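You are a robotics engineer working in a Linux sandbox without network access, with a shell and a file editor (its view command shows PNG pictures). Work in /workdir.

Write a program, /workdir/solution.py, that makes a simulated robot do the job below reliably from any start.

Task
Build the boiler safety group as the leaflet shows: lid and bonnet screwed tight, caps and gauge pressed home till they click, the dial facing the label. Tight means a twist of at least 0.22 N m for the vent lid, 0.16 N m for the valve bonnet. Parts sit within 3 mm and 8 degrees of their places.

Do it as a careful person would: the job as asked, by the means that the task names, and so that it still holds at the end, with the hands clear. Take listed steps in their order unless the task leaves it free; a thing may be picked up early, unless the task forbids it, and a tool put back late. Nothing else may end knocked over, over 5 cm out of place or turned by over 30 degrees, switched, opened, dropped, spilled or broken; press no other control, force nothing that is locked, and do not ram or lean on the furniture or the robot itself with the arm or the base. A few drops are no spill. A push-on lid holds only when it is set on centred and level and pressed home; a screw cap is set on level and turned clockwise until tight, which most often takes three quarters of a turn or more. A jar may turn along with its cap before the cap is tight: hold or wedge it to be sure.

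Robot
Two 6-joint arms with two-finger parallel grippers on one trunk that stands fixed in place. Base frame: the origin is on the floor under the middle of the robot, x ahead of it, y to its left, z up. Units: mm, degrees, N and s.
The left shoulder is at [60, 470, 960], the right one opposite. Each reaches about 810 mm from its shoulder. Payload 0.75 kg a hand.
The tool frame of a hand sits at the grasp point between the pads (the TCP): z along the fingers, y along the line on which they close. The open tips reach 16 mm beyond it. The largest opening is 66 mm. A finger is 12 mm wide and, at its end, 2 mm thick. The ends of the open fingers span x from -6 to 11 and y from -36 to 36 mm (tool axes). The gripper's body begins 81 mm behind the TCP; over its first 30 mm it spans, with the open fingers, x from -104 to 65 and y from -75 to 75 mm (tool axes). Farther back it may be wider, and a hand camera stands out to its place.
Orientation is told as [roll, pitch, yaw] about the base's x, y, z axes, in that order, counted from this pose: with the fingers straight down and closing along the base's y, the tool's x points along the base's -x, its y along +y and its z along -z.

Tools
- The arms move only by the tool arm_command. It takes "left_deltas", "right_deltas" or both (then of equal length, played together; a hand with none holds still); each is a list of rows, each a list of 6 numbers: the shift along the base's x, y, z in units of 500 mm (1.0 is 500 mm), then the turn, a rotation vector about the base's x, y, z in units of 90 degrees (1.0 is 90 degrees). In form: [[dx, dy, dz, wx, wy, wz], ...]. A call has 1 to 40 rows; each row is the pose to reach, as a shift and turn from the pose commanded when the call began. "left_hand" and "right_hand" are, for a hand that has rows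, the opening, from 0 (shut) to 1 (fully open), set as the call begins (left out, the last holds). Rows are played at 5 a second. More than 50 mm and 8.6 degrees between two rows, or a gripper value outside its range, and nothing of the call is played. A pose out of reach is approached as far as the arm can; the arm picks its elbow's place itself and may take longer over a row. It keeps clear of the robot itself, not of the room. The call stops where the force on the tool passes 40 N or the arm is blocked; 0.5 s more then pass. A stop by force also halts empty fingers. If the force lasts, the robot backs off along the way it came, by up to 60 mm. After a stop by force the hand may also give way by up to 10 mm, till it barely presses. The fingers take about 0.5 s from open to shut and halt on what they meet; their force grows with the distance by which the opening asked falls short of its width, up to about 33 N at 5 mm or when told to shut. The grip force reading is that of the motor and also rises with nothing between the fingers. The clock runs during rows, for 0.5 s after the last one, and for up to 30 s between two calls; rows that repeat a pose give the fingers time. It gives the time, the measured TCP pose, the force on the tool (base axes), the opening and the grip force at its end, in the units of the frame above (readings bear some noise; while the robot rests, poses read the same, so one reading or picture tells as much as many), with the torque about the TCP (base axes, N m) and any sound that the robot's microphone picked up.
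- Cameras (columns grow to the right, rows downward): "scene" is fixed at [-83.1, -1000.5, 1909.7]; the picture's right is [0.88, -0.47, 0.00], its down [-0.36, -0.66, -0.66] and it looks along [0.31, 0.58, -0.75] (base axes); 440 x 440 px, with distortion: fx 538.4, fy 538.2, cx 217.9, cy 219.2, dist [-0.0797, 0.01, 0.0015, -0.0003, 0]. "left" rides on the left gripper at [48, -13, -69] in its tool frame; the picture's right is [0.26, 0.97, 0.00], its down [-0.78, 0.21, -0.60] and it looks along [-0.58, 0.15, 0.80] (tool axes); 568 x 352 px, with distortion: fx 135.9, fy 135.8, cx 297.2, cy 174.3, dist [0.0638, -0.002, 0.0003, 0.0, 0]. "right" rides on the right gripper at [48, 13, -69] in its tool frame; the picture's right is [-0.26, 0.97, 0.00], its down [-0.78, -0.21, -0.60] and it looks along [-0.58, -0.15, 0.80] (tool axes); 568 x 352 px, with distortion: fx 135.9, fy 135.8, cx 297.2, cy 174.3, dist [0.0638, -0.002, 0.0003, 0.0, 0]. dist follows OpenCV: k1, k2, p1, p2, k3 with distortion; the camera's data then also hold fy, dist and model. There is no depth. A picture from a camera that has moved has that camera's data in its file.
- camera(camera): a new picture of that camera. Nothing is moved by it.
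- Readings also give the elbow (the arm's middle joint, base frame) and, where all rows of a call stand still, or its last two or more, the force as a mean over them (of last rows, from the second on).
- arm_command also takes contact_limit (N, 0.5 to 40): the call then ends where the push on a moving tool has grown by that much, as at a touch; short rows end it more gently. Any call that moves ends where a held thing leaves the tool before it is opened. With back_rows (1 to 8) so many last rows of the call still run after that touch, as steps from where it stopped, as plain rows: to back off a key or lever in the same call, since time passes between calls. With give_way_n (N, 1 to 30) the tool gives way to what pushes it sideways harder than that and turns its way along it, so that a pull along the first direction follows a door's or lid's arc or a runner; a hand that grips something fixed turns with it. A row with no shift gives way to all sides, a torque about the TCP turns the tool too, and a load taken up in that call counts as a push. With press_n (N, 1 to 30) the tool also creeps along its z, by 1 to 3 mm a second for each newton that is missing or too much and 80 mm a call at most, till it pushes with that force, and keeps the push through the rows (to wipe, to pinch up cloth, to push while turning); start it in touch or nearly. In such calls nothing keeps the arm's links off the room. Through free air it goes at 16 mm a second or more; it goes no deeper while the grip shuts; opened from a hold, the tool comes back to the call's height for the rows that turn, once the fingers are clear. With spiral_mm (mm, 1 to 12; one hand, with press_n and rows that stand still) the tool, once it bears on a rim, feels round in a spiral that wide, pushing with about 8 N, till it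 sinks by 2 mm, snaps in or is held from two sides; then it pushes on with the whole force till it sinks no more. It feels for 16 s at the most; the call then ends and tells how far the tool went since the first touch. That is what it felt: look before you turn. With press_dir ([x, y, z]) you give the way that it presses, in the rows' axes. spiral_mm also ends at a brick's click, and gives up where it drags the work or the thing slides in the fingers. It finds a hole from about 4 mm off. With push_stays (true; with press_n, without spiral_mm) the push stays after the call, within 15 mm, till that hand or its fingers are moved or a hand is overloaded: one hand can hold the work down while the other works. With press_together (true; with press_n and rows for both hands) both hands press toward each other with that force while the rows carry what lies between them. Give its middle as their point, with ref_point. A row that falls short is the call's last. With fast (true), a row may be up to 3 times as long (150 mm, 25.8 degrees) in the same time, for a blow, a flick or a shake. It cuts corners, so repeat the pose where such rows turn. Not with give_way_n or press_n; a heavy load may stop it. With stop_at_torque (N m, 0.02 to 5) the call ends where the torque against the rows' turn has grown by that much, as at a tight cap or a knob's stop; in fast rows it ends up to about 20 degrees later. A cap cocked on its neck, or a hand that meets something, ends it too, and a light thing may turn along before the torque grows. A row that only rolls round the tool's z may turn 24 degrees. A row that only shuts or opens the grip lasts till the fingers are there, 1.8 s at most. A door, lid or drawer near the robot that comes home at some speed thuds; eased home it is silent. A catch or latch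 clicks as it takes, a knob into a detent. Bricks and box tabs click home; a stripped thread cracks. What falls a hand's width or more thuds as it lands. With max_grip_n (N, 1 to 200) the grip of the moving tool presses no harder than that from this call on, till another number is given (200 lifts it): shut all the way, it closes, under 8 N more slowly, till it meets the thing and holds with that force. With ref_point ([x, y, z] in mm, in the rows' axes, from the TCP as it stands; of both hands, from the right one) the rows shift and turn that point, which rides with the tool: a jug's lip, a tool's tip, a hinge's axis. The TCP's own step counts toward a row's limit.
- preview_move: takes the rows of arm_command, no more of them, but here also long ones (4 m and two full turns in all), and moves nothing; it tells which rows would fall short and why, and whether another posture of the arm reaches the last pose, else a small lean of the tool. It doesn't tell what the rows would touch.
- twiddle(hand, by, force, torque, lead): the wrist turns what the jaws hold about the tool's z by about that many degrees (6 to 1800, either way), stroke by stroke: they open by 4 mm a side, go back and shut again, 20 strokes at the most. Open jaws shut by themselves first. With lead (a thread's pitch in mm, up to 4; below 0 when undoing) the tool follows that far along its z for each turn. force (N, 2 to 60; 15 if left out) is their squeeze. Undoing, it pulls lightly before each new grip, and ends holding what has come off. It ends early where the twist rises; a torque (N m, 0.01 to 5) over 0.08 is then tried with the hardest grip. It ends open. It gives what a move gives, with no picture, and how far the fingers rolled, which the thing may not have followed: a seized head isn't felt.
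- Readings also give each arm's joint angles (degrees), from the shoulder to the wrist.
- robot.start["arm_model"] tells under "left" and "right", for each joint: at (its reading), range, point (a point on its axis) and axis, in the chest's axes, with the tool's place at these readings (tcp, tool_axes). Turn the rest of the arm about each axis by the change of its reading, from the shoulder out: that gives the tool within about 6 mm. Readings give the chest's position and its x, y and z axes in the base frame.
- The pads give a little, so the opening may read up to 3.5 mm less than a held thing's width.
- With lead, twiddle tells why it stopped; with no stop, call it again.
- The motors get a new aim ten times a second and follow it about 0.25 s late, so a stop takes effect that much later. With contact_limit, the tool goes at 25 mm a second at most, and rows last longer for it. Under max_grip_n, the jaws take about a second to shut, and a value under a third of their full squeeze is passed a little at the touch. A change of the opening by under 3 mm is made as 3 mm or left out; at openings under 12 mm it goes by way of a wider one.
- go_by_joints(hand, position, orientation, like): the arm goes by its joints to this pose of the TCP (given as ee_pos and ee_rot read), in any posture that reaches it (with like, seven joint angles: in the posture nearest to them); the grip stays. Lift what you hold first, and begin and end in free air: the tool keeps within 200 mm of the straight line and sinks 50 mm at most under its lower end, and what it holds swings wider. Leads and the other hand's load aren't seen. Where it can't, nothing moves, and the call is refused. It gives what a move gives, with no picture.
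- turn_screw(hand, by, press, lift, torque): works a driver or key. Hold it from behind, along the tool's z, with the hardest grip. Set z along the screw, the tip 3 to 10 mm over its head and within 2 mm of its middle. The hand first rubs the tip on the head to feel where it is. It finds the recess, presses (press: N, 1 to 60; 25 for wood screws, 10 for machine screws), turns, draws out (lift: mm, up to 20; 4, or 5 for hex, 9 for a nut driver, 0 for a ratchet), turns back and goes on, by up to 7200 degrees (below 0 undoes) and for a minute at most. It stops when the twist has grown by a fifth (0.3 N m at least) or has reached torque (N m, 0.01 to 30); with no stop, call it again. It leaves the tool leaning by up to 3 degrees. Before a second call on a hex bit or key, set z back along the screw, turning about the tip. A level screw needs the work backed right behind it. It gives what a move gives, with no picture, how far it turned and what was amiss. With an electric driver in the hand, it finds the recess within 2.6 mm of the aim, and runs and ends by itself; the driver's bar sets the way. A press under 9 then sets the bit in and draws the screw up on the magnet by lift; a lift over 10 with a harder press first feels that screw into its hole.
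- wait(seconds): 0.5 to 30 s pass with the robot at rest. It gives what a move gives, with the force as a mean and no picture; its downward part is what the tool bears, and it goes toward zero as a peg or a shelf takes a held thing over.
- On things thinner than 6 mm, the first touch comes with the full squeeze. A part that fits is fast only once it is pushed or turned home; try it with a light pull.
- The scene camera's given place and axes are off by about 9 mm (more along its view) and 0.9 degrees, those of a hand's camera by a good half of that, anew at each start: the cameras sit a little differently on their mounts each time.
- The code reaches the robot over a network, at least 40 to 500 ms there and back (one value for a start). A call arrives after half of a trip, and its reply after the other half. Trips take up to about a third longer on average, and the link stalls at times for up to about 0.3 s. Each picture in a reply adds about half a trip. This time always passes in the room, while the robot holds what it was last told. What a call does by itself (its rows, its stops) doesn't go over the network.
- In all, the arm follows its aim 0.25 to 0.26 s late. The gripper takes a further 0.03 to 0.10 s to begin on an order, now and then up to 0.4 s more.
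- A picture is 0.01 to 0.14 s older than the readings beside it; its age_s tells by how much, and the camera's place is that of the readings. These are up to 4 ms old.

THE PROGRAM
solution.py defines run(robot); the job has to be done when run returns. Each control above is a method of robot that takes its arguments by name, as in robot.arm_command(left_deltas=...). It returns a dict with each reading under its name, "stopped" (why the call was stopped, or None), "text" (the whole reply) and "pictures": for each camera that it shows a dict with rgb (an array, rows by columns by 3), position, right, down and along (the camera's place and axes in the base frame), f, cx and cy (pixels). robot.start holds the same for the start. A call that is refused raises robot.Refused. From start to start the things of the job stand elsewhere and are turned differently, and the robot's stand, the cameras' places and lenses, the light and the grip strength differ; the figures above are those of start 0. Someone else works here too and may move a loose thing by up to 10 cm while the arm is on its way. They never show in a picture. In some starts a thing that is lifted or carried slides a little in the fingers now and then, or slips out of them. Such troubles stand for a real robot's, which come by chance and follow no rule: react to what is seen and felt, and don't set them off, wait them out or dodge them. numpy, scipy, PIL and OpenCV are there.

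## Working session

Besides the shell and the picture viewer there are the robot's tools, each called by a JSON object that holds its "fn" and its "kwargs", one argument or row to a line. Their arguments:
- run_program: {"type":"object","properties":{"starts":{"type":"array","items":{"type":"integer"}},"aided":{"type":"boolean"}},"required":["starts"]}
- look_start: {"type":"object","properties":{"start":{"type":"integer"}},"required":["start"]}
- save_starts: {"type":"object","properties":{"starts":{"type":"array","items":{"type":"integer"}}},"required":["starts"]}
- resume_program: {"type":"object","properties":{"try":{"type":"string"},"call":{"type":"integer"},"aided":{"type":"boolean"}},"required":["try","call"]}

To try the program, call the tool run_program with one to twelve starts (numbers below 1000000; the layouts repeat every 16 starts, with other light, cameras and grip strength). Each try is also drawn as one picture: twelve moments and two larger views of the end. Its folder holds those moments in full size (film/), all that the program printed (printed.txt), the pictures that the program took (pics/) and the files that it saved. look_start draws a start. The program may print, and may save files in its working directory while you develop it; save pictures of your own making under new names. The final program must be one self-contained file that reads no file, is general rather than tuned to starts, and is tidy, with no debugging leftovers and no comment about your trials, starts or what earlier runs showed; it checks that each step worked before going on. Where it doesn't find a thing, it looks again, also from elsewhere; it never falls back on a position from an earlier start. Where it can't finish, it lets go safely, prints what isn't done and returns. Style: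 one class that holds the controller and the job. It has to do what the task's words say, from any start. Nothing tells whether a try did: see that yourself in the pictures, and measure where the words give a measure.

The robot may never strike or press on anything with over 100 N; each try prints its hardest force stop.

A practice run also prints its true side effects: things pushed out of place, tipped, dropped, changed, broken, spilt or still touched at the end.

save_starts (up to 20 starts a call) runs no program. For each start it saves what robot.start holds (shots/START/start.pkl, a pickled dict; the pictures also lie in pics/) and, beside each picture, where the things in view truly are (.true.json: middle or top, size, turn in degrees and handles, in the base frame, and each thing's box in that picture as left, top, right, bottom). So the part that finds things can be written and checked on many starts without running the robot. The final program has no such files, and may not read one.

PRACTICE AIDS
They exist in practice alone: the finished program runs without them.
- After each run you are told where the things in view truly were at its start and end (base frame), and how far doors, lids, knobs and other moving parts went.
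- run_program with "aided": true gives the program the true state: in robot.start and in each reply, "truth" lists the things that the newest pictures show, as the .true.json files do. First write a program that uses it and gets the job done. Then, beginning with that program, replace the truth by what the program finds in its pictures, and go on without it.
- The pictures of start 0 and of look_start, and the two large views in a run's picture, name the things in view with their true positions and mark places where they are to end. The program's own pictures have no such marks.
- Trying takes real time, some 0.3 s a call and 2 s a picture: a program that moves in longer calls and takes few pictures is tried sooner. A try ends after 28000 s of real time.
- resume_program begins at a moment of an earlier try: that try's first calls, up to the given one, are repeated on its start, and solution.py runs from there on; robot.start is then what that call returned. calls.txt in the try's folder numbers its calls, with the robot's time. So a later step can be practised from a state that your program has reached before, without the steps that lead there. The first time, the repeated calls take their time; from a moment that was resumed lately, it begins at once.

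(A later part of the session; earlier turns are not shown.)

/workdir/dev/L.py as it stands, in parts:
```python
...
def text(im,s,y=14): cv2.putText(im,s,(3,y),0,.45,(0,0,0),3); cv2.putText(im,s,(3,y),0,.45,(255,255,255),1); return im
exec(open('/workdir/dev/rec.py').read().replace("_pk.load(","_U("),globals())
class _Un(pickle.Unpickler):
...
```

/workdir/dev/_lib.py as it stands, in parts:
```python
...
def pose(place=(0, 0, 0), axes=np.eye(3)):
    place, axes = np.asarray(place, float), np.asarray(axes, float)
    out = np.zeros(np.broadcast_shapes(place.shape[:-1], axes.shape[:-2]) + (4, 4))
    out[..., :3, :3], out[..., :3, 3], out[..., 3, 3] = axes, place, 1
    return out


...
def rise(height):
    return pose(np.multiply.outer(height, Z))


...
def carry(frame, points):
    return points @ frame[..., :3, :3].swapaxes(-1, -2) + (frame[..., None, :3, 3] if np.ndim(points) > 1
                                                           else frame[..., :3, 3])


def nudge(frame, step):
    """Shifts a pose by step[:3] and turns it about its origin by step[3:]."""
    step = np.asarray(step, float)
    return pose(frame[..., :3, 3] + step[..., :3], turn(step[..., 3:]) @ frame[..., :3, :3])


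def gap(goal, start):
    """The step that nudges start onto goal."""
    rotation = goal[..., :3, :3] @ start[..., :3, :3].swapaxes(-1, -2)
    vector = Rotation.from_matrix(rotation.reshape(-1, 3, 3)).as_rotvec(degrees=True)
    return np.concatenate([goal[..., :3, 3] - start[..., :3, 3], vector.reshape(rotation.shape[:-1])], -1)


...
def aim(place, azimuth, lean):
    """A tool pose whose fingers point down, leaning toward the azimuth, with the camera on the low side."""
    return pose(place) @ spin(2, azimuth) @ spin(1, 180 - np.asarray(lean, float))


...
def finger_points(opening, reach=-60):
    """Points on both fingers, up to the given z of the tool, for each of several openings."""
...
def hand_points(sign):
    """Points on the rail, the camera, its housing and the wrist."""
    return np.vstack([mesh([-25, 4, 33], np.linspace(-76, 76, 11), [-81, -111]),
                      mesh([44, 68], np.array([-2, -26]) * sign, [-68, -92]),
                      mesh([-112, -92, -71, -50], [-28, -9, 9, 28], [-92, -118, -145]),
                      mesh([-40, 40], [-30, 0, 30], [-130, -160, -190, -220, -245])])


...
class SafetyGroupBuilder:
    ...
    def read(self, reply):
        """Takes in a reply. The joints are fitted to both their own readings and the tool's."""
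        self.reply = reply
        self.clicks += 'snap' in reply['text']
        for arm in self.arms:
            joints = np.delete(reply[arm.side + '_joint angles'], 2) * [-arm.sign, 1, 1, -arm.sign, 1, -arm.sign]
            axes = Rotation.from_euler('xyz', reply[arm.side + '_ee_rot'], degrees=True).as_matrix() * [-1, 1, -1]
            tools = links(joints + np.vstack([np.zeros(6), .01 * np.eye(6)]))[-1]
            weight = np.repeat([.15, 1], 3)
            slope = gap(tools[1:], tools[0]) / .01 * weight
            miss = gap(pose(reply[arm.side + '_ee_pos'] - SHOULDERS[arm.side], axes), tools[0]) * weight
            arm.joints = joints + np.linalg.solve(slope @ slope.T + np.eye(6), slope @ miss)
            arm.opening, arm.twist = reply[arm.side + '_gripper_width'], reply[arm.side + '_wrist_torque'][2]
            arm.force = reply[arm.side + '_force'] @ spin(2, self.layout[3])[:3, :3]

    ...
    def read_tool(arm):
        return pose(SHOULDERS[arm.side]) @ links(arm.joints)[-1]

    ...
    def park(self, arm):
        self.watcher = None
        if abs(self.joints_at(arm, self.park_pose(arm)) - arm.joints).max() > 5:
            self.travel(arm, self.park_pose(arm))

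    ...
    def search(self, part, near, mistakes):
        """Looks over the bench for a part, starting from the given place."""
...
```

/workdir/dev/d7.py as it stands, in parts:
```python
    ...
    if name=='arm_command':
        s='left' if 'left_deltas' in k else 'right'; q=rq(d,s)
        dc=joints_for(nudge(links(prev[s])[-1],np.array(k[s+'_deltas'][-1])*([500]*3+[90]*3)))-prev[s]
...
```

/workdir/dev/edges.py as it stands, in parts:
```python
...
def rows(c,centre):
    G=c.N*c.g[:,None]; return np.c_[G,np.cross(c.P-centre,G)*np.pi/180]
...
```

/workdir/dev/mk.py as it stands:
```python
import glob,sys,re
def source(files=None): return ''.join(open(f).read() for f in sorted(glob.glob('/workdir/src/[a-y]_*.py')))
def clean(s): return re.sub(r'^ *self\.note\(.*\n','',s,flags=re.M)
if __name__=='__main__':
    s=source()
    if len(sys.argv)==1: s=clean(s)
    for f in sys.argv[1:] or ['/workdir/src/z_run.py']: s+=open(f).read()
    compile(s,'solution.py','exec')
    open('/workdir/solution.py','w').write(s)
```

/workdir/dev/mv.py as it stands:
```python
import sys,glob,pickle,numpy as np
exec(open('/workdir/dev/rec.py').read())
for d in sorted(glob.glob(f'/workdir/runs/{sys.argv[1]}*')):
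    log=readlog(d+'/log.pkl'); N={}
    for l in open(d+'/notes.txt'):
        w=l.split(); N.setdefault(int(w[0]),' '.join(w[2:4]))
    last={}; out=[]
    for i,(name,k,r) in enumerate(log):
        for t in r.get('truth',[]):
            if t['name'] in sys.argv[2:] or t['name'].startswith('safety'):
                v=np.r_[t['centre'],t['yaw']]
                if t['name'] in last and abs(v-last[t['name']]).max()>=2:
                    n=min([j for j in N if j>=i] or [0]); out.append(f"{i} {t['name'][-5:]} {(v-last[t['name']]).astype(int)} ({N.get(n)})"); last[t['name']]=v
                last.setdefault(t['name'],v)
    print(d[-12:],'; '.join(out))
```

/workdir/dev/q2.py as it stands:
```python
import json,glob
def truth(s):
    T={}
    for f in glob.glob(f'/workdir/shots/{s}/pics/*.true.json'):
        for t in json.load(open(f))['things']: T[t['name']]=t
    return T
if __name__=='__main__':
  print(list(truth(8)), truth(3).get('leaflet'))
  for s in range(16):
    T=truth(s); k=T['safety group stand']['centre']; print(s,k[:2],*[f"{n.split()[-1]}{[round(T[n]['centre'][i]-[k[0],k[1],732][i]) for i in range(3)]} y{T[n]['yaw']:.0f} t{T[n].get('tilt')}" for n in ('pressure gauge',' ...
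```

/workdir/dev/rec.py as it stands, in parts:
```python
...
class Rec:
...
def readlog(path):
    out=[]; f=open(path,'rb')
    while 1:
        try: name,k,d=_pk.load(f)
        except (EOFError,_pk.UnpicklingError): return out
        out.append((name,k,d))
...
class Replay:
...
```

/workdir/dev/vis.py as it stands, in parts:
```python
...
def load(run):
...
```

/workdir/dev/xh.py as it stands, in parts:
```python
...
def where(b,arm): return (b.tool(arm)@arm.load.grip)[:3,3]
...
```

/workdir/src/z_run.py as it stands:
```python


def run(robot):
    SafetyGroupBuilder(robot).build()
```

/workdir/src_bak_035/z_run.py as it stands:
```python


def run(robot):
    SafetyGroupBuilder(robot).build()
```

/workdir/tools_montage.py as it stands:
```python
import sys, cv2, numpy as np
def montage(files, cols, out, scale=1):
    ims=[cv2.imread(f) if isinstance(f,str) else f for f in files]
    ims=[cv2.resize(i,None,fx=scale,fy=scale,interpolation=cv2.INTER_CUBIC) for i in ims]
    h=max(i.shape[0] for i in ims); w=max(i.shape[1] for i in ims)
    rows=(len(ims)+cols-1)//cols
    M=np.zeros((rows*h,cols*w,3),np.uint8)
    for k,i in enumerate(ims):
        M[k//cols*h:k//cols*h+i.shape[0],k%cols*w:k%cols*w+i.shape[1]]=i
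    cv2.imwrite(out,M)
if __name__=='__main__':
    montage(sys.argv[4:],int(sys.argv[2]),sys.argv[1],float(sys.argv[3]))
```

```bash
cd /workdir/dev; cat > sp.py <<'E'
import sys,glob,re,collections
R=collections.defaultdict(list)
for d in sorted(glob.glob(f'/workdir/runs/{sys.argv[1]}_start*')):
    for l in open(d+'/notes.txt'):
        if ' spiral ' in l:
            w=l.split(); m=re.search(r'\[(.*?)\]',l).group(1); t=re.search(r'foot ([\d.-]+) tilt (\d+)',l); why=re.search(r'hand\): (.{14})',l)
            R[w[3]].append(f"{d[-2:]}:{w[0]} [{m}] {t.group(1)[:-2]}/t{t.group(2)} {why.group(1) if why else '-'}")
for k,v in R.items(): print(k,'; '.join(v))
E
python sp.py 039;  for d in ../runs/039_*; do echo -n "${d: -3}: "; grep " aimed" $d/notes.txt | awk '{print $4}' | uniq -c | awk '{printf "%s:%s ",$2,$1}'; echo; done; python mv.py 039
```

```text
washer 63:99 [-0.1 -2.6 88.7] 86/t16 it sank and be; 70:145 [0.5 -1.2 88.5] 84/t18 the held thing; 75:114 [4.5 -4.3 88.7] 76/t35 it sank and be; 83:113 [2.6 -1.4 87.4] 87/t3 it sank and be; 83:124 [-2.0 1.9 86.1] 88/t0 -; 87:110 [2.8 -1.0 90.3] 87/t15 it sank and be; 87:117 [6.9 -5.5 92.1] 84/t22 it sank and be
float 66:67 [6.8 8.1 101.9] 101/t0 -; 66:76 [2.7 2.8 61.6] 59/t3 it sank and be; 69:67 [3.4 2.1 60.2] 60/t0 it sank and be; 70:70 [8.7 -1.1 102.1] 99/t7 -; 75:70 [2.0 -0.2 101.9] 98/t7 -; 75:80 [0.7 -0.8 61.9] 60/t1 -; 83:71 [2.4 -3.4 61.3] 60/t0 it sank and be; 83:81 [2.7 -1.2 61.3] 60/t2 it sank and be; 87:68 [3.1 1.0 61.0] 60/t0 it sank and be; 87:75 [2.5 -1.6 61.2] 60/t2 it sank and be
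lid 66:148 [0.0 -2.9 94.7] 95/t0 it sank and be; 69:176 [-1.8 0.3 94.8] 94/t6 -; 70:185 [-2.2 -1.6 95.8] 95/t0 it sank and be; 83:176 [3.3 -3.3 95.9] 95/t0 it sank and be; 87:189 [-0.9 4.1 95.7] 95/t0 it sank and be
cap 66:249 [4.4 -0.5 113.4] 114/t1 it sank and be; 66:601 [0.7 -6.5 131.1] 130/t0 -; 70:273 [1.4 1.2 115.9] 113/t12 it sank and be; 70:522 [1.2 2.7 122.3] 122/t1 it sank and be; 75:273 [0.5 1.3 115.1] 113/t6 it sank and be; 83:269 [1.2 -3.9 115.1] 115/t1 it sank and be; 83:522 [-0.7 -2.4 122.5] 121/t1 it sank and be; 87:292 [1.2 -2.0 114.3] 114/t1 it sank and be
spindle 66:280 [7.9 0.8 85.8] 87/t11 -; 69:293 [9.3 3.1 67.1] 65/t14 it sank and be; 70:306 [8.8 -5.6 89.6] 89/t10 -; 83:306 [2.4 1.5 66.9] 66/t0 it sank and be; 87:322 [1.1 1.4 87.7] 89/t4 -
spring 66:320 [1.9 0.7 73.1] 72/t14 it sank and be; 83:343 [-1.8 7.5 126.4] 126/t2 -; 87:365 [5.6 3.1 110.4] 110/t19 it sank and be; 87:374 [3.7 2.8 77.0] 77/t5 it sank and be
collar 66:366 [7.0 3.5 126.8] 124/t8 -; 66:375 [2.2 15.4 127.3] 126/t0 -; 66:384 [1.7 -1.6 126.8] 126/t1 -; 69:362 [3.6 7.6 127.4] 126/t4 -; 87:421 [5.1 -9.3 125.7] 125/t3 -; 87:430 [2.8 -0.0 103.8] 105/t4 -
bonnet 66:459 [4.1 -0.1 101.3] 100/t2 -; 66:468 [-3.6 1.0 102.0] 100/t6 it sank and be; 66:510 [-1.1 0.6 83.5] 83/t0 it sank and be; 69:405 [-2.4 0.5 82.8] 83/t0 it sank and be; 70:422 [-1.0 0.1 83.6] 81/t8 it sank and be; 83:423 [1.8 -2.7 101.5] 100/t2 -; 83:436 [0.3 0.8 83.6] 83/t0 it sank and be; 87:491 [-0.3 -0.8 89.2] 89/t3 it sank and be
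gauge 69:568 [-0.7 -5.8 61.9] 60/t2 it sank and be; 69:598 [-0.5 -0.9 61.1] 59/t4 it sank and be; 70:603 [-1.6 -2.7 62.1] 60/t3 it sank and be; 83:581 [5.8 -7.3 72.4] 71/t3 -; 83:590 [1.6 -0.3 61.8] 60/t3 it sank and be; 83:621 [1.3 4.2 71.2] 70/t2 -; 83:629 [2.6 0.3 72.6] 70/t5 -; 83:638 [0.7 2.3 61.1] 60/t0 it sank and be; 87:642 [-1.7 -2.4 72.6] 72/t0 -; 87:651 [0.8 -2.5 61.2] 60/t3 it sank and be; 87:717 [0.4 0.6 60.0] 59/t3 -
163: float:1 washer:1 
166: float:2 washer:1 lid:1 cap:1 spindle:2 spring:2 collar:4 bonnet:3 cap:2 gauge:2 
169: float:2 washer:2 lid:1 cap:1 spindle:1 spring:1 collar:2 bonnet:1 cap:1 gauge:2 
170: float:2 washer:3 lid:1 cap:1 spindle:2 spring:1 collar:1 bonnet:1 cap:1 gauge:2 
173: 
175: float:2 washer:2 lid:1 cap:1 
183: float:2 washer:2 lid:1 cap:1 spindle:1 spring:2 collar:1 bonnet:2 cap:1 gauge:5 
187: float:2 washer:3 lid:1 cap:1 spindle:2 spring:3 collar:2 bonnet:2 cap:1 gauge:3 
039_start163 
039_start166 
039_start169 
039_start170 
039_start173 
039_start175 
039_start183 
039_start187 535 stand [-1 -2  0  0] (stroke bonnet); 557 stand [-1 -2  0 -1] (stroke bonnet)
```

```bash
cd /workdir/dev; python - <<'E'
exec(open('/workdir/dev/rec.py').read().replace('np.set_','#'))
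for d,rg in (('039_start173',range(45,51)),('039_start175',range(287,292))):
  log=readlog(f'/workdir/runs/{d}/log.pkl')
  for i in rg:
    n,k,r=log[i]
    if n=='camera': continue
    s='left' if 'left_deltas' in k else 'right'
    print(i,s,len(k[s+'_deltas']),[round(500*x) for x in k[s+'_deltas'][-1][:3]],r[s+'_ee_pos'],r[s+'_ee_rot'],r[s+'_force'],r[s+'_joint angles'],[l for l in r['text'].split('\n') if not l.startswith(('left','right','chest','clock'))])
E
cat > u1.py <<'E'
from L import *
R=Replay('/workdir/runs/039_start175/log.pkl'); import glob
print(sorted(os.listdir('/workdir/runs/039_start175/film')))
E
python u1.py
```

```text
45 left 11 [-39, -13, -56] [331.6, 117.4, 779.2] [-5.8, -52.5, 7.7] [-0.9, 3.1, 2.2] [72.4, 37.0, 0.0, 114.5, -83.7, 49.9, 147.7] []
47 left 6 [1, -1, -32] [333.1, 115.6, 765.6] [-7.0, -53.3, 8.8] [0.1, 1.5, 2.2] [72.4, 39.8, 0.0, 113.7, -86.4, 50.3, 151.5] []
48 left 2 [-2, -1, -19] [333.1, 115.5, 765.6] [-7.0, -53.3, 8.8] [-0.2, 1.8, 1.7] [72.4, 39.8, 0.0, 113.7, -86.4, 50.3, 151.5] []
49 left 2 [-1, 0, -19] [333.1, 115.4, 765.5] [-7.0, -53.3, 8.8] [-0.1, 1.1, 1.2] [72.4, 39.8, 0.0, 113.7, -86.4, 50.3, 151.5] []
50 left 2 [-1, 0, -19] [333.1, 115.3, 765.4] [-7.0, -53.3, 8.7] [-0.7, -0.1, 1.9] [72.4, 39.8, 0.0, 113.6, -86.4, 50.3, 151.5] []
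287 right 18 [-29, 12, -76] [327.5, -108.1, 779.6] [1.0, -55.8, -1.7] [-0.2, -2.3, 2.1] [74.3, 39.0, 0.0, 112.6, -84.5, 53.3, 145.7] []
289 right 7 [4, 2, -47] [327.5, -107.6, 779.4] [1.1, -55.8, -1.7] [-1.1, -2.9, 1.9] [74.3, 39.0, 0.0, 112.6, -84.6, 53.3, 145.7] []
290 right 3 [2, 3, -46] [327.6, -107.4, 779.1] [1.2, -55.9, -1.8] [-1.0, -1.4, 1.8] [74.3, 39.1, 0.0, 112.5, -84.7, 53.2, 145.9] []
291 right 3 [2, 3, -46] [327.6, -107.3, 779.1] [1.2, -55.9, -1.8] [-0.5, -3.1, 2.5] [74.3, 39.1, 0.0, 112.5, -84.7, 53.2, 145.9] []
['00_0s.png', '01_24s.png', '02_55s.png', '03_111s.png', '04_142s.png', '05_206s.png', '06_269s.png', '07_341s.png', '08_426s.png', '09_531s.png', '10_699s.png', '11_828s.png']
```

View /workdir/runs/039_start173/film.png

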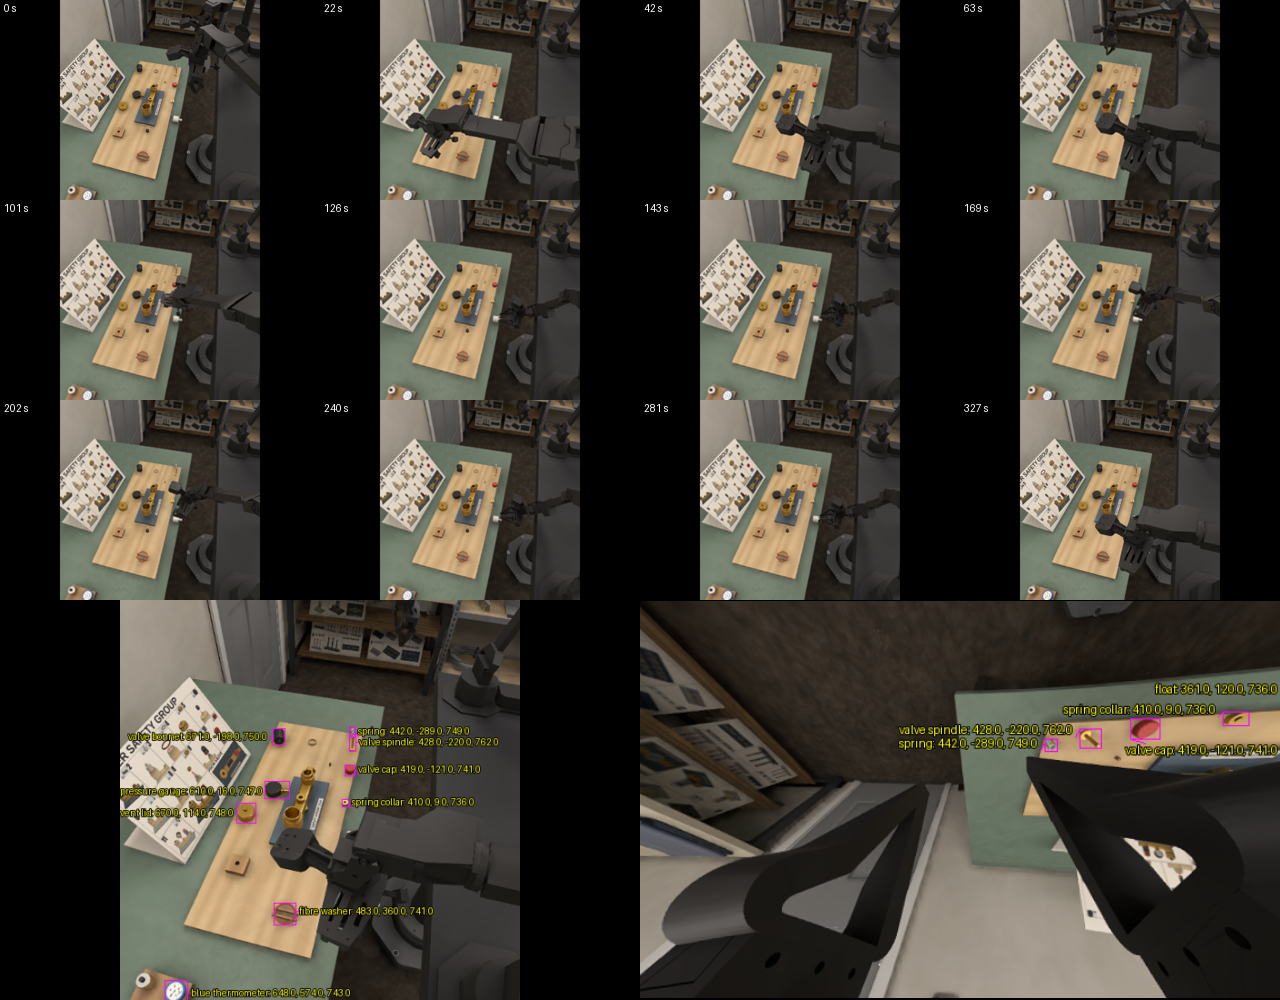

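```bash
cd /workdir/dev; cat > y9.py <<'E'

def run(robot):
    import re
    r=Rec(robot); b=SafetyGroupBuilder(r)
    for arm in b.arms: b.park(arm)
    arm=b.arms[0]; out=[]
    for x,y,az,lean in [(x,y,az,lean) for y,az in ((120,0),(120,-50),(330,-20),(560,20),(0,-30)) for x in (240,280,320,360,400) for lean in (0,20,40,60)]:
        now=b.read_tool(arm); top=aim((x,y,930),az,lean)
        goals=np.concatenate([nudge(now,np.linspace(0,1,6)[1:,None]*gap(top,now)),rise(-np.arange(7,232,7.))@top])
        t=r.preview_move(left_deltas=(gap(goals,now)/([500]*3+[90]*3)).tolist())['text']
        out.append((x,y,az,lean,goals,t))
        if len(out) in (3,12): print(x,y,az,lean,t[:700])
    _pk.dump(out,open('prev.pkl','wb'))
E
python mk.py rec.py dbg.py y9.py
```

```text
(no output)
```

{"fn": "run_program", "kwargs": {
  "starts": [173],
  "aided": true
}}

```text
start 173: the program ran to its end; ended at 43 s after 102 calls; force stops 0; side effects: none; picture: runs/040_start173/film.png
truly, at the start (base frame, mm): float middle [361.0, 120.0, 736.0], turned -89.0 degrees; fibre washer middle [483.0, 360.0, 741.0], turned -90.0 degrees; valve spindle middle [428.0, -220.0, 762.0], turned 153.0 degrees; spring middle [442.0, -289.0, 749.0], turned -1.0 degrees; spring collar middle [410.0, 9.0, 736.0], turned -140.0 degrees; vent lid middle [670.0, 114.0, 748.0], turned -29.0 degrees; vent cap middle [498.0, 225.0, 739.0], turned 101.0 degrees; valve bonnet middle [671.0, -198.0, 750.0], turned 110.0 degrees; valve cap middle [419.0, -121.0, 741.0], turned -64.0 degrees; pressure gauge middle [610.0, 16.0, 747.0], turned 93.0 degrees; safety group stand middle [523.0, 70.0, 782.0], turned -90.0 degrees; safety group kit board middle [553.0, 70.0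, 735.0], turned -90.0 degrees
truly, at the end (base frame, mm): float middle [361.0, 120.0, 736.0], turned -89.0 degrees; fibre washer middle [483.0, 360.0, 741.0], turned -90.0 degrees; valve spindle middle [428.0, -220.0, 762.0], turned 153.0 degrees; spring middle [442.0, -289.0, 749.0], turned -1.0 degrees; spring collar middle [410.0, 9.0, 736.0], turned -140.0 degrees; vent lid middle [670.0, 114.0, 748.0], turned -29.0 degrees; vent cap middle [498.0, 225.0, 739.0], turned 101.0 degrees; valve bonnet middle [671.0, -198.0, 750.0], turned 110.0 degrees; valve cap middle [419.0, -121.0, 741.0], turned -64.0 degrees; pressure gauge middle [610.0, 16.0, 747.0], turned 93.0 degrees; blue thermometer middle [648.0, 574.0, 743.0], turned -90.0 degrees
240 120 0 40 left hand would fall short: row 22, 23, 24, 25, 26, 27, 28, 29, 30, 31, 32, 33, 34, 35, 36, 37, 38 (row 22: the arm would meet the robot's body; short by 4.0 mm and 0.0 degrees; no clear posture reaches the last pose from here)
320 120 0 60 left hand would fall short: row 25, 26, 27, 28, 29, 30, 31, 32, 33, 34, 35, 36, 37, 38 (row 25: the arm would meet the robot's body; short by 7.0 mm and 0.0 degrees; no clear posture reaches the last pose from here; it does with the tool turned by [-10.0, 21.0, -19.0] degrees about the base axes)
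```

```bash
cd /workdir/dev; cat > u1.py <<'E'
from L import *
import re
D=pickle.load(open('/workdir/runs/040_start173/prev.pkl','rb')); rows={}; data=[]
for x,y,az,lean,g,t in D:
    m=re.search(r'\(row (\d+): (.*?); short by ([\d.]+) mm and ([\d.]+)',t)
    if not m: s='  ok '; data.append((g[-1],False))
    else:
        k=int(m.group(1))-1; z=g[k][2,3]+float(m.group(3)); body='body' in m.group(2); s='%4.0f%s'%(z,' ' if body else '*') if k>=5 else '  <5 '
        if body and k>=5: data.append((rise(float(m.group(3)))@g[k],True))
    rows.setdefault((y,az,lean),[]).append(s)
for k,v in rows.items(): print(k,*v)
P=hand_points(1); T=np.array([d[0] for d in data]); hit=np.array([d[1] for d in data]); W=carry(T,np.vstack([P,finger_points(66)])); best=[]
for edge in range(150,300,5):
    top=np.where(W[...,0]<edge,W[...,2],2000).min(1)
    for h in range(740,860,5):
        best.append((np.mean(np.minimum(abs(top[hit]-h),40))+np.mean(np.clip(h-top[~hit],0,40)),edge,h))
print(sorted(best)[:4]); pickle.dump((T,hit),open('plat.pkl','wb'))
E
python u1.py
```

```text
(120, 0, 0)  752    ok    ok    ok    ok 
(120, 0, 20)  786    ok    ok    ok    ok 
(120, 0, 40)  815   811   719    ok    ok 
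(120, 0, 60)  849   847   797   759    ok 
(120, -50, 0)  785    ok    ok    ok    ok 
(120, -50, 20)  804    ok    ok    ok    ok 
(120, -50, 40)  819   773    ok   854*   ok 
(120, -50, 60)  849   811    <5    <5    <5 
(330, -20, 0)  753    ok    ok    ok    ok 
(330, -20, 20)  786   715*   ok   753*  732*
(330, -20, 40)  816   790*  783*  764*  749*
(330, -20, 60)  909   857*  855*   <5    <5 
(560, 20, 0)   ok    ok    ok    ok    ok 
(560, 20, 20)  833   790*   ok   767*   ok 
(560, 20, 40)  884   873*  881*  784*  750*
(560, 20, 60)  924    <5    <5    <5    <5 
(0, -30, 0)  748    ok    ok    ok    ok 
(0, -30, 20)  799    ok    ok    ok    ok 
(0, -30, 40)  816   768    ok    ok    ok 
(0, -30, 60)  849   808   783    ok    ok 
[(np.float64(15.125310313134795), 175, 825), (np.float64(15.363794263087062), 180, 825), (np.float64(15.835354894661387), 170, 825), (np.float64(15.977567210704068), 170, 830)]
```

```bash
cd /workdir/dev; cat > u1.py <<'E'
from L import *
T,hit=pickle.load(open('plat.pkl','rb')); P=np.vstack([hand_points(1),finger_points(66)]); W=carry(T,P); far=T[:,1,3]<200
best=[]
for edge in range(150,300,5):
  for h in range(740,860,5):
    d=np.linalg.norm(np.maximum(W[...,[0,2]]-[edge,h],0),axis=-1).min(1)
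    for m in range(0,80,5):
        best.append((np.mean(abs(d-m)[hit&far])+np.mean(np.clip(m-d[~hit&far],0,40))+(d[hit&far]==0).mean()*20,edge,h,m))
print(sorted(best)[:4]); _,edge,h,m=min(best); d=np.linalg.norm(np.maximum(W[...,[0,2]]-[edge,h],0),axis=-1).min(1); print(d[hit&far].round(),d[hit&~far].round(),np.sort(d[~hit])[:8].round())
for t in T[hit&~far]: print(t[:3,3].round(),carry(t,-200*Z).round())
for e,h in ((200,800),(210,810),(220,820),(215,830)):
    d=np.max(W[...,[0,2]]-[e,h],-1).min(1); print(e,h,d[hit&far].round(),d[hit&~far].round())
E
python u1.py
```

```text
[(np.float64(5.412408804714648), 165, 820, 5), (np.float64(5.522538245954257), 165, 815, 10), (np.float64(5.765660803041522), 160, 820, 10), (np.float64(5.91377493060312), 160, 815, 10)]
[ 7.  7.  3.  4. 18. 14. 19. 22. 10. 15. 14.  7.  4.  7.  3.  3. 17.  4.  4.  6.  2.  9.] [ 2.  7.  4. 64. 47. 72. 79.] [ 0.  3.  8. 12. 12. 17. 19. 20.]
[240. 330. 753.] [240. 330. 953.]
[240. 330. 786.] [176. 353. 974.]
[240. 330. 816.] [119. 374. 969.]
[240. 330. 909.] [  77.  389. 1009.]
[240. 560. 833.] [ 176.  537. 1021.]
[240. 560. 884.] [ 119.  516. 1037.]
[240. 560. 924.] [  77.  501. 1024.]
200 800 [ 13.  14.  20.  24.  19.  22.   6.   6.   4.  -3.   2.   9.  24.  -1.  -2.  -8.   4.  11.  24. -16. -13.   7.] [ 1.  5. 15. 84. 24. 67. 99.]
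210 810 [  3.   4.  10.  14.   9.  12.  -4.  -4.  -6. -13.  -8.  -1.  14. -11. -12. -18.  -6.   1.  14. -26. -23.  -3.] [-9. -5.  5. 74. 14. 57. 89.]
220 820 [ -7.  -6.  -0.   4.  -1.   2. -14. -14. -16. -23. -18. -11.   4. -21. -22. -28. -16.  -9.   4. -36. -33. -13.] [-19. -15.  -5.  64.   4.  47.  79.]
215 830 [-10.  -8.  -7.  -6. -11.  -8. -14.  -9. -14. -21. -19. -13.  -6. -26. -28. -29. -16. -11.  -6. -35. -35. -20.] [-21. -17.  -9.  54.   1.  37.  69.]
```

```bash
cd /workdir/dev; cat > c.sh <<'E'
sed 's/np.True_/T/g; s/True/T/g; s/False/F/g; s/stopped in row .* (\w* hand)//; s/; the commanded pose.*//' | cut -c1-${1:-175}
E
grep "gauge" ../runs/039_start187/notes.txt | grep "find\|take\|TROU\|shut" | sh c.sh; echo;  grep "gauge" ../runs/039_start169/notes.txt | grep "find\|take\|TROU\|shut" | sh c.sh; echo; grep "bonnet" ../runs/039_start166/notes.txt | grep -v "stroke\|lower\|aimed" | head -32 | sh c.sh;echo; grep "lid" ../runs/039_start183/notes.txt | head -8 | sh c.sh
```

```text
618 1214 find gauge (0.61 0.61 0.04 0.08 0.08)  |T [146.0 190.0 36.0] err [1.9 -0.8 0.3] foot 0.0 tilt 0/0
620 1225 take gauge left w 49.6 cost 79 lean 41 F score 0.51 [0.0 0.5 0.2]  |T [146.0 190.0 36.0] err [1.9 -0.4 0.6] foot 0.0 tilt 0/0
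624 1232 shut gauge [1.0 0.0 1.0] [0.0 0.0 -0.3] 48  |T [146.0 190.0 36.0] err [1.9 -0.4 0.6] foot 0.0 tilt 0/0
658 1295 find gauge (0.52 0.08 0.01 0.02 0.02)  |T [-2.0 -4.0 97.0] err [-0.1 -0.8 -0.1] foot 60.0 tilt 0/1
660 1302 take gauge left w 23.6 cost 30 lean 51 T score 0.25 [1.5 0.7 -0.7]  |T [-2.0 -4.0 97.0] err [1.6 0.1 -0.8] foot 60.0 tilt 0/1
660 1302 TROUBLE  the pressure gauge is no longer where it was 
667 1313 find gauge (0.51 0.09 0.03 -0.02 0.03)  |T [-2.0 -4.0 97.0] err [0.4 -1.1 -0.1] foot 60.0 tilt 0/1
669 1318 take gauge left w 23.6 cost 30 lean 51 T score 0.28 [1.0 -0.5 -0.6]  |T [-2.0 -4.0 97.0] err [1.5 -0.8 -0.6] foot 60.0 tilt 0/2
669 1318 TROUBLE  the pressure gauge is no longer where it was 
676 1329 find gauge (0.52 0.08 0.06 0.07 0.01)  |T [-2.0 -4.0 97.0] err [0.7 -1.4 -0.3] foot 60.0 tilt 0/2
678 1335 take gauge left w 23.6 cost 30 lean 52 T score 0.27 [1.2 0.1 -0.4]  |T [-2.0 -4.0 97.0] err [1.9 -0.9 -0.7] foot 60.0 tilt 0/2
678 1335 TROUBLE  the pressure gauge is no longer where it was 
685 1345 find gauge (0.51 0.07 0.03 0.03 0.01)  |T [-2.0 -4.0 97.0] err [0.3 -1.2 -0.1] foot 60.0 tilt 0/3
687 1351 take gauge left w 23.6 cost 30 lean 53 T score 0.28 [1.3 -0.0 -0.6]  |T [-2.0 -4.0 97.0] err [1.7 -0.7 -0.6] foot 60.0 tilt 0/3
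687 1351 TROUBLE  the pressure gauge is no longer where it was 
694 1362 find gauge (0.52 0.08 0.02 0.03 0.01)  |T [-2.0 -4.0 97.0] err [0.1 -0.5 0.3] foot 60.0 tilt 0/4
696 1368 take gauge left w 23.6 cost 31 lean 54 T score 0.33 [1.3 -1.9 -0.7]  |T [-2.0 -4.0 97.0] err [1.4 -0.8 -0.2] foot 60.0 tilt 0/4
702 1378 shut gauge [0.2 -1.2 1.9] [0.2 0.6 -0.5] 22.8  |T [-2.0 -5.0 97.0] err [1.4 0.2 -0.2] foot 60.0 tilt 0/4

507 1032 find gauge (0.66 0.66 0.66 0.66 0.17)  |T [202.0 239.0 6.0] err [-0.4 0.5 0.1] foot -13.0 tilt 89/89
509 1040 take gauge left w 49.6 cost 85 lean 32 F score 0.68 [0.6 0.3 -0.2]  |T [202.0 239.0 6.0] err [0.7 0.8 -0.6] foot -13.0 tilt 89/90
512 1046 shut gauge [-0.2 0.3 1.7] [0.5 -0.2 0.0] 48.2  |T [202.0 239.0 6.0] err [0.7 0.8 -0.6] foot -13.0 tilt 89/90
523 1068 find gauge (0.69)  |T [0.0 198.0 12.0] err [-0.3 1.0 -0.2] foot 0.0 tilt 90/90
525 1084 take gauge left w 49.6 cost 38 lean 45 F score -0.01 [-0.0 -0.0 0.2]  |T [-73.0 205.0 12.0] err [72.7 -6.0 -0.1] foot 0.0 tilt 90/90
525 1084 TROUBLE  the pressure gauge is no longer where it was 
532 1096 find gauge (-0)  |T [-73.0 205.0 12.0] err [72.7 -6.0 -0.1] foot 0.0 tilt 90/90
544 1117 find gauge (0.56 0.69 0.56 0.09)  |T [-73.0 205.0 12.0] err [0.1 0.6 -0.1] foot 0.0 tilt 90/90
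546 1133 take gauge left w 49.6 cost 38 lean 45 F score 0.52 [0.1 0.3 -0.4]  |T [-73.0 205.0 12.0] err [-0.1 1.0 -0.0] foot 0.0 tilt 90/89
554 1145 shut gauge [-0.3 -0.1 -0.0] [1.4 -0.0 -0.2] 48.5  |T [-73.0 205.0 12.0] err [-0.1 1.0 -0.0] foot 0.0 tilt 90/89
575 1192 find gauge (0.5)  |T [1.0 0.0 97.0] err [-0.7 -0.3 1.0] foot 60.0 tilt 0/1
577 1196 take gauge left w 23.6 cost 0 lean 11 T score 0.59 [1.0 -2.5 -1.4]  |T [1.0 0.0 97.0] err [0.4 -0.8 -0.2] foot 60.0 tilt 0/2
584 1207 shut gauge [-0.3 -0.4 0.5] [0.1 0.4 -0.0] 22.8  |T [1.0 0.0 97.0] err [0.4 -0.8 -0.2] foot 60.0 tilt 1/2

402 894 find bonnet (0.71 0.71 0.71 0.71 0.32)  |T [164.0 -27.0 18.0] err [-0.2 1.9 1.1] foot -4.0 tilt 93/93
404 905 take bonnet right w 37.4 cost 86 lean 37 F score 0.71 [0.0 -0.3 0.1]  |T [164.0 -27.0 18.0] err [-0.3 1.3 1.1] foot -4.0 tilt 93/93
409 914 shut bonnet [-1.0 0.7 1.7] [0.2 0.5 -0.1] 36.4  |T [165.0 -26.0 18.0] err [-1.3 0.3 1.1] foot -5.0 tilt 94/93
411 919 TROUBLE  the valve bonnet slipped out of the fingers  heard: thud : the held thing left the tool
420 936 find bonnet (0.74 0.74 0.35)  |T [42.0 -199.0 18.0] err [0.9 -0.1 1.1] foot -5.0 tilt 93/93
422 943 take bonnet right w 34.6 cost 11 lean 33 T score 0.80 [-0.3 -0.6 0.1]  |T [42.0 -199.0 18.0] err [0.5 -0.6 1.0] foot -5.0 tilt 93/93
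426 951 shut bonnet [-0.5 -0.1 0.7] [1.5 -0.3 -0.1] 33  |T [44.0 -199.0 18.0] err [-1.5 -0.6 1.0] foot -6.0 tilt 93/93
427 953 TROUBLE  the valve bonnet slipped out of the fingers  : the held thing left the tool
436 969 find bonnet (0.73 0.73 0.34)  |T [46.0 -195.0 18.0] err [-0.5 0.4 1.1] foot -7.0 tilt 93/93
438 977 take bonnet right w 34.6 cost 12 lean 33 T score 0.77 [-0.3 -0.6 -0.0]  |T [46.0 -195.0 18.0] err [-1.0 -0.3 1.0] foot -7.0 tilt 93/93
443 986 shut bonnet [-0.7 0.3 -1.8] [-0.2 -0.1 0.1] 32.8  |T [46.0 -195.0 18.0] err [-1.0 -0.3 1.0] foot -7.0 tilt 93/93
448 997 load bonnet ([0.4 -0.1 -0.5 1.1] 0.64 220) ([0.4 -0.1 -0.5 1.2] 0.65 216)  |T [4.0 -75.0 177.0] err [-1.6 -1.0 0.4] foot 151.0 tilt 0/1
451 1000 load bonnet ([0.0 -0.0 -0.0 0.0] 0.58 215) ([-0.0 -0.0 -0.0 0.0] 0.58 215)  |T [3.0 -73.0 160.0] err [-1.6 -0.8 0.8] foot 133.0 tilt 1/0
459 1030 spiral bonnet [4.1 -0.1 101.3] [2.0 3.0 8.0]  |T [10.0 -74.0 127.0] err [-2.7 -0.3 0.2] foot 100.0 tilt 2/1
462 1032 load bonnet ([0.2 0.3 -1.2 2.4] 0.63 213) ([0.3 0.3 -1.3 2.5] 0.63 212)  |T [13.0 -87.0 166.0] err [-1.8 -1.5 1.0] foot 139.0 tilt 2/2
468 1049 spiral bonnet [-3.6 1.0 102.0] [-2.0 -0.0 2.0]  |T [-1.0 -73.0 128.0] err [-2.5 -0.1 -0.3] foot 100.0 tilt 6/2 : it sank and bears again, or is held from two sides
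471 1051 load bonnet ([0.6 -0.1 -3.8 7.6] 0.63 222) ([0.7 -0.2 -3.9 7.9] 0.64 222)  |T [6.0 -72.0 170.0] err [-0.8 -2.0 -0.5] foot 141.0 tilt 7/7
471 1051 TROUBLE  the valve bonnet has slid in the fingers 
476 1065 load bonnet ([0.1 -0.2 -0.0 0.6] 0.8 154) ([0.1 -0.2 0.0 0.7] 0.8 154)  |T [41.0 -198.0 40.0] err [0.4 -1.1 1.0] foot 15.0 tilt 94/94
484 1080 find bonnet (0.75 0.75 0.35)  |T [40.0 -197.0 18.0] err [0.1 -0.3 1.0] foot -6.0 tilt 93/93
486 1088 take bonnet right w 34.6 cost 11 lean 33 T score 0.79 [-0.1 -0.8 0.1]  |T [40.0 -197.0 18.0] err [0.0 -1.1 0.9] foot -6.0 tilt 93/93
494 1101 shut bonnet [0.8 -0.4 -1.0] [-0.4 -0.3 0.2] 32.8  |T [41.0 -198.0 18.0] err [-1.0 -0.1 0.9] foot -6.0 tilt 93/93
499 1112 load bonnet ([-0.3 -0.2 -1.1 1.0] 0.64 226) ([-0.3 -0.2 -1.2 1.1] 0.64 226)  |T [1.0 -74.0 177.0] err [-1.0 -1.0 0.4] foot 150.0 tilt 0/1
502 1115 load bonnet ([0.0 -0.0 -0.2 0.2] 0.6 220) ([0.0 -0.0 -0.2 0.2] 0.6 220)  |T [4.0 -73.0 159.0] err [-1.4 -1.8 0.9] foot 133.0 tilt 1/0
510 1134 spiral bonnet [-1.1 0.6 83.5] [-2.0 -1.0 2.0]  |T [1.0 -74.0 109.0] err [-1.2 -0.2 0.2] foot 83.0 tilt 0/3 : it sank and bears again, or is held from two sides
514 1137 seat bonnet (83.5 0.5 194) (83.5 0.51 193) (89.8 0.22 224) (92.3 0.21 234) [-0.2 -0.6 0.5 0.1 -0.8 0.0]  |T [1.0 -74.0 109.0] err [-0.4 -1.1 0.4] foot 83.0 tilt 0/1
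571 1300 seat bonnet (78.4 0.61 238) (78.4 0.61 239) (78.5 0.61 239) (80.9 0.35 238) [0.4 -0.1 0.4 0.3 -0.7 0.0]  |T [2.0 -74.0 104.0] err [-0.9 -0.0 0.3] foot 78.0 tilt 0/1

134 281 find lid (0.82 0.82 0.73 0.47)  |T [114.0 88.0 16.0] err [0.8 0.1 -0.1] foot 0.0 tilt 0/0
136 285 take lid left w 50.2 cost 27 lean 50 T score 0.83 [-0.0 0.7 0.1]  |T [114.0 88.0 16.0] err [0.7 0.8 -0.0] foot 0.0 tilt 0/1
141 294 shut lid [-0.4 -0.5 -0.4] [0.1 0.1 -0.2] 48.2  |T [113.0 87.0 16.0] err [1.7 1.8 -0.0] foot 0.0 tilt 0/1
143 298 TROUBLE  the vent lid slipped out of the fingers  heard: thud : the held thing left the tool
151 309 find lid (0.83 0.83 0.58 0.5)  |T [113.0 108.0 16.0] err [0.6 -0.2 -0.2] foot 0.0 tilt 0/0
153 313 take lid left w 50.2 cost 17 lean 45 T score 0.84 [-0.1 0.2 0.1]  |T [113.0 108.0 16.0] err [0.6 -0.1 -0.1] foot 0.0 tilt 0/0
160 325 shut lid [-1.2 -1.0 -0.4] [0.7 1.2 0.9] 48.5  |T [112.0 108.0 16.0] err [1.6 -0.1 -0.1] foot 0.0 tilt 0/0
165 334 load lid ([0.3 -0.2 -0.1 0.3] 0.52 159) ([0.3 -0.2 -0.1 0.3] 0.52 158)  |T [-5.0 75.0 141.0] err [-0.4 0.3 0.4] foot 125.0 tilt 0/1
```

```bash
cd /workdir/dev; cat > mm.py <<'E'
import sys,glob,cv2,numpy as np
ims=[]
for a in sys.argv[1:]:
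    run,ns=a.split(':')
    for n in ns.split(','): ims+=[cv2.imread(f) for f in sorted(glob.glob(f'/workdir/runs/{run}/dbg_{int(n):04d}_*.png'))]
n=5; ims+=[ims[0]*0]*(-len(ims)%n); cv2.imwrite('/workdir/v/a.png',np.vstack([np.hstack(ims[i:i+n]) for i in range(0,len(ims),n)]))
E
python mm.py 039_start175:286,288,304 039_start187:$(grep "gauge" ../runs/039_start187/notes.txt | grep "find\|take" | awk '{print $1}' | sed -n 3,8p | paste -sd,)
```

```text
(no output)
```

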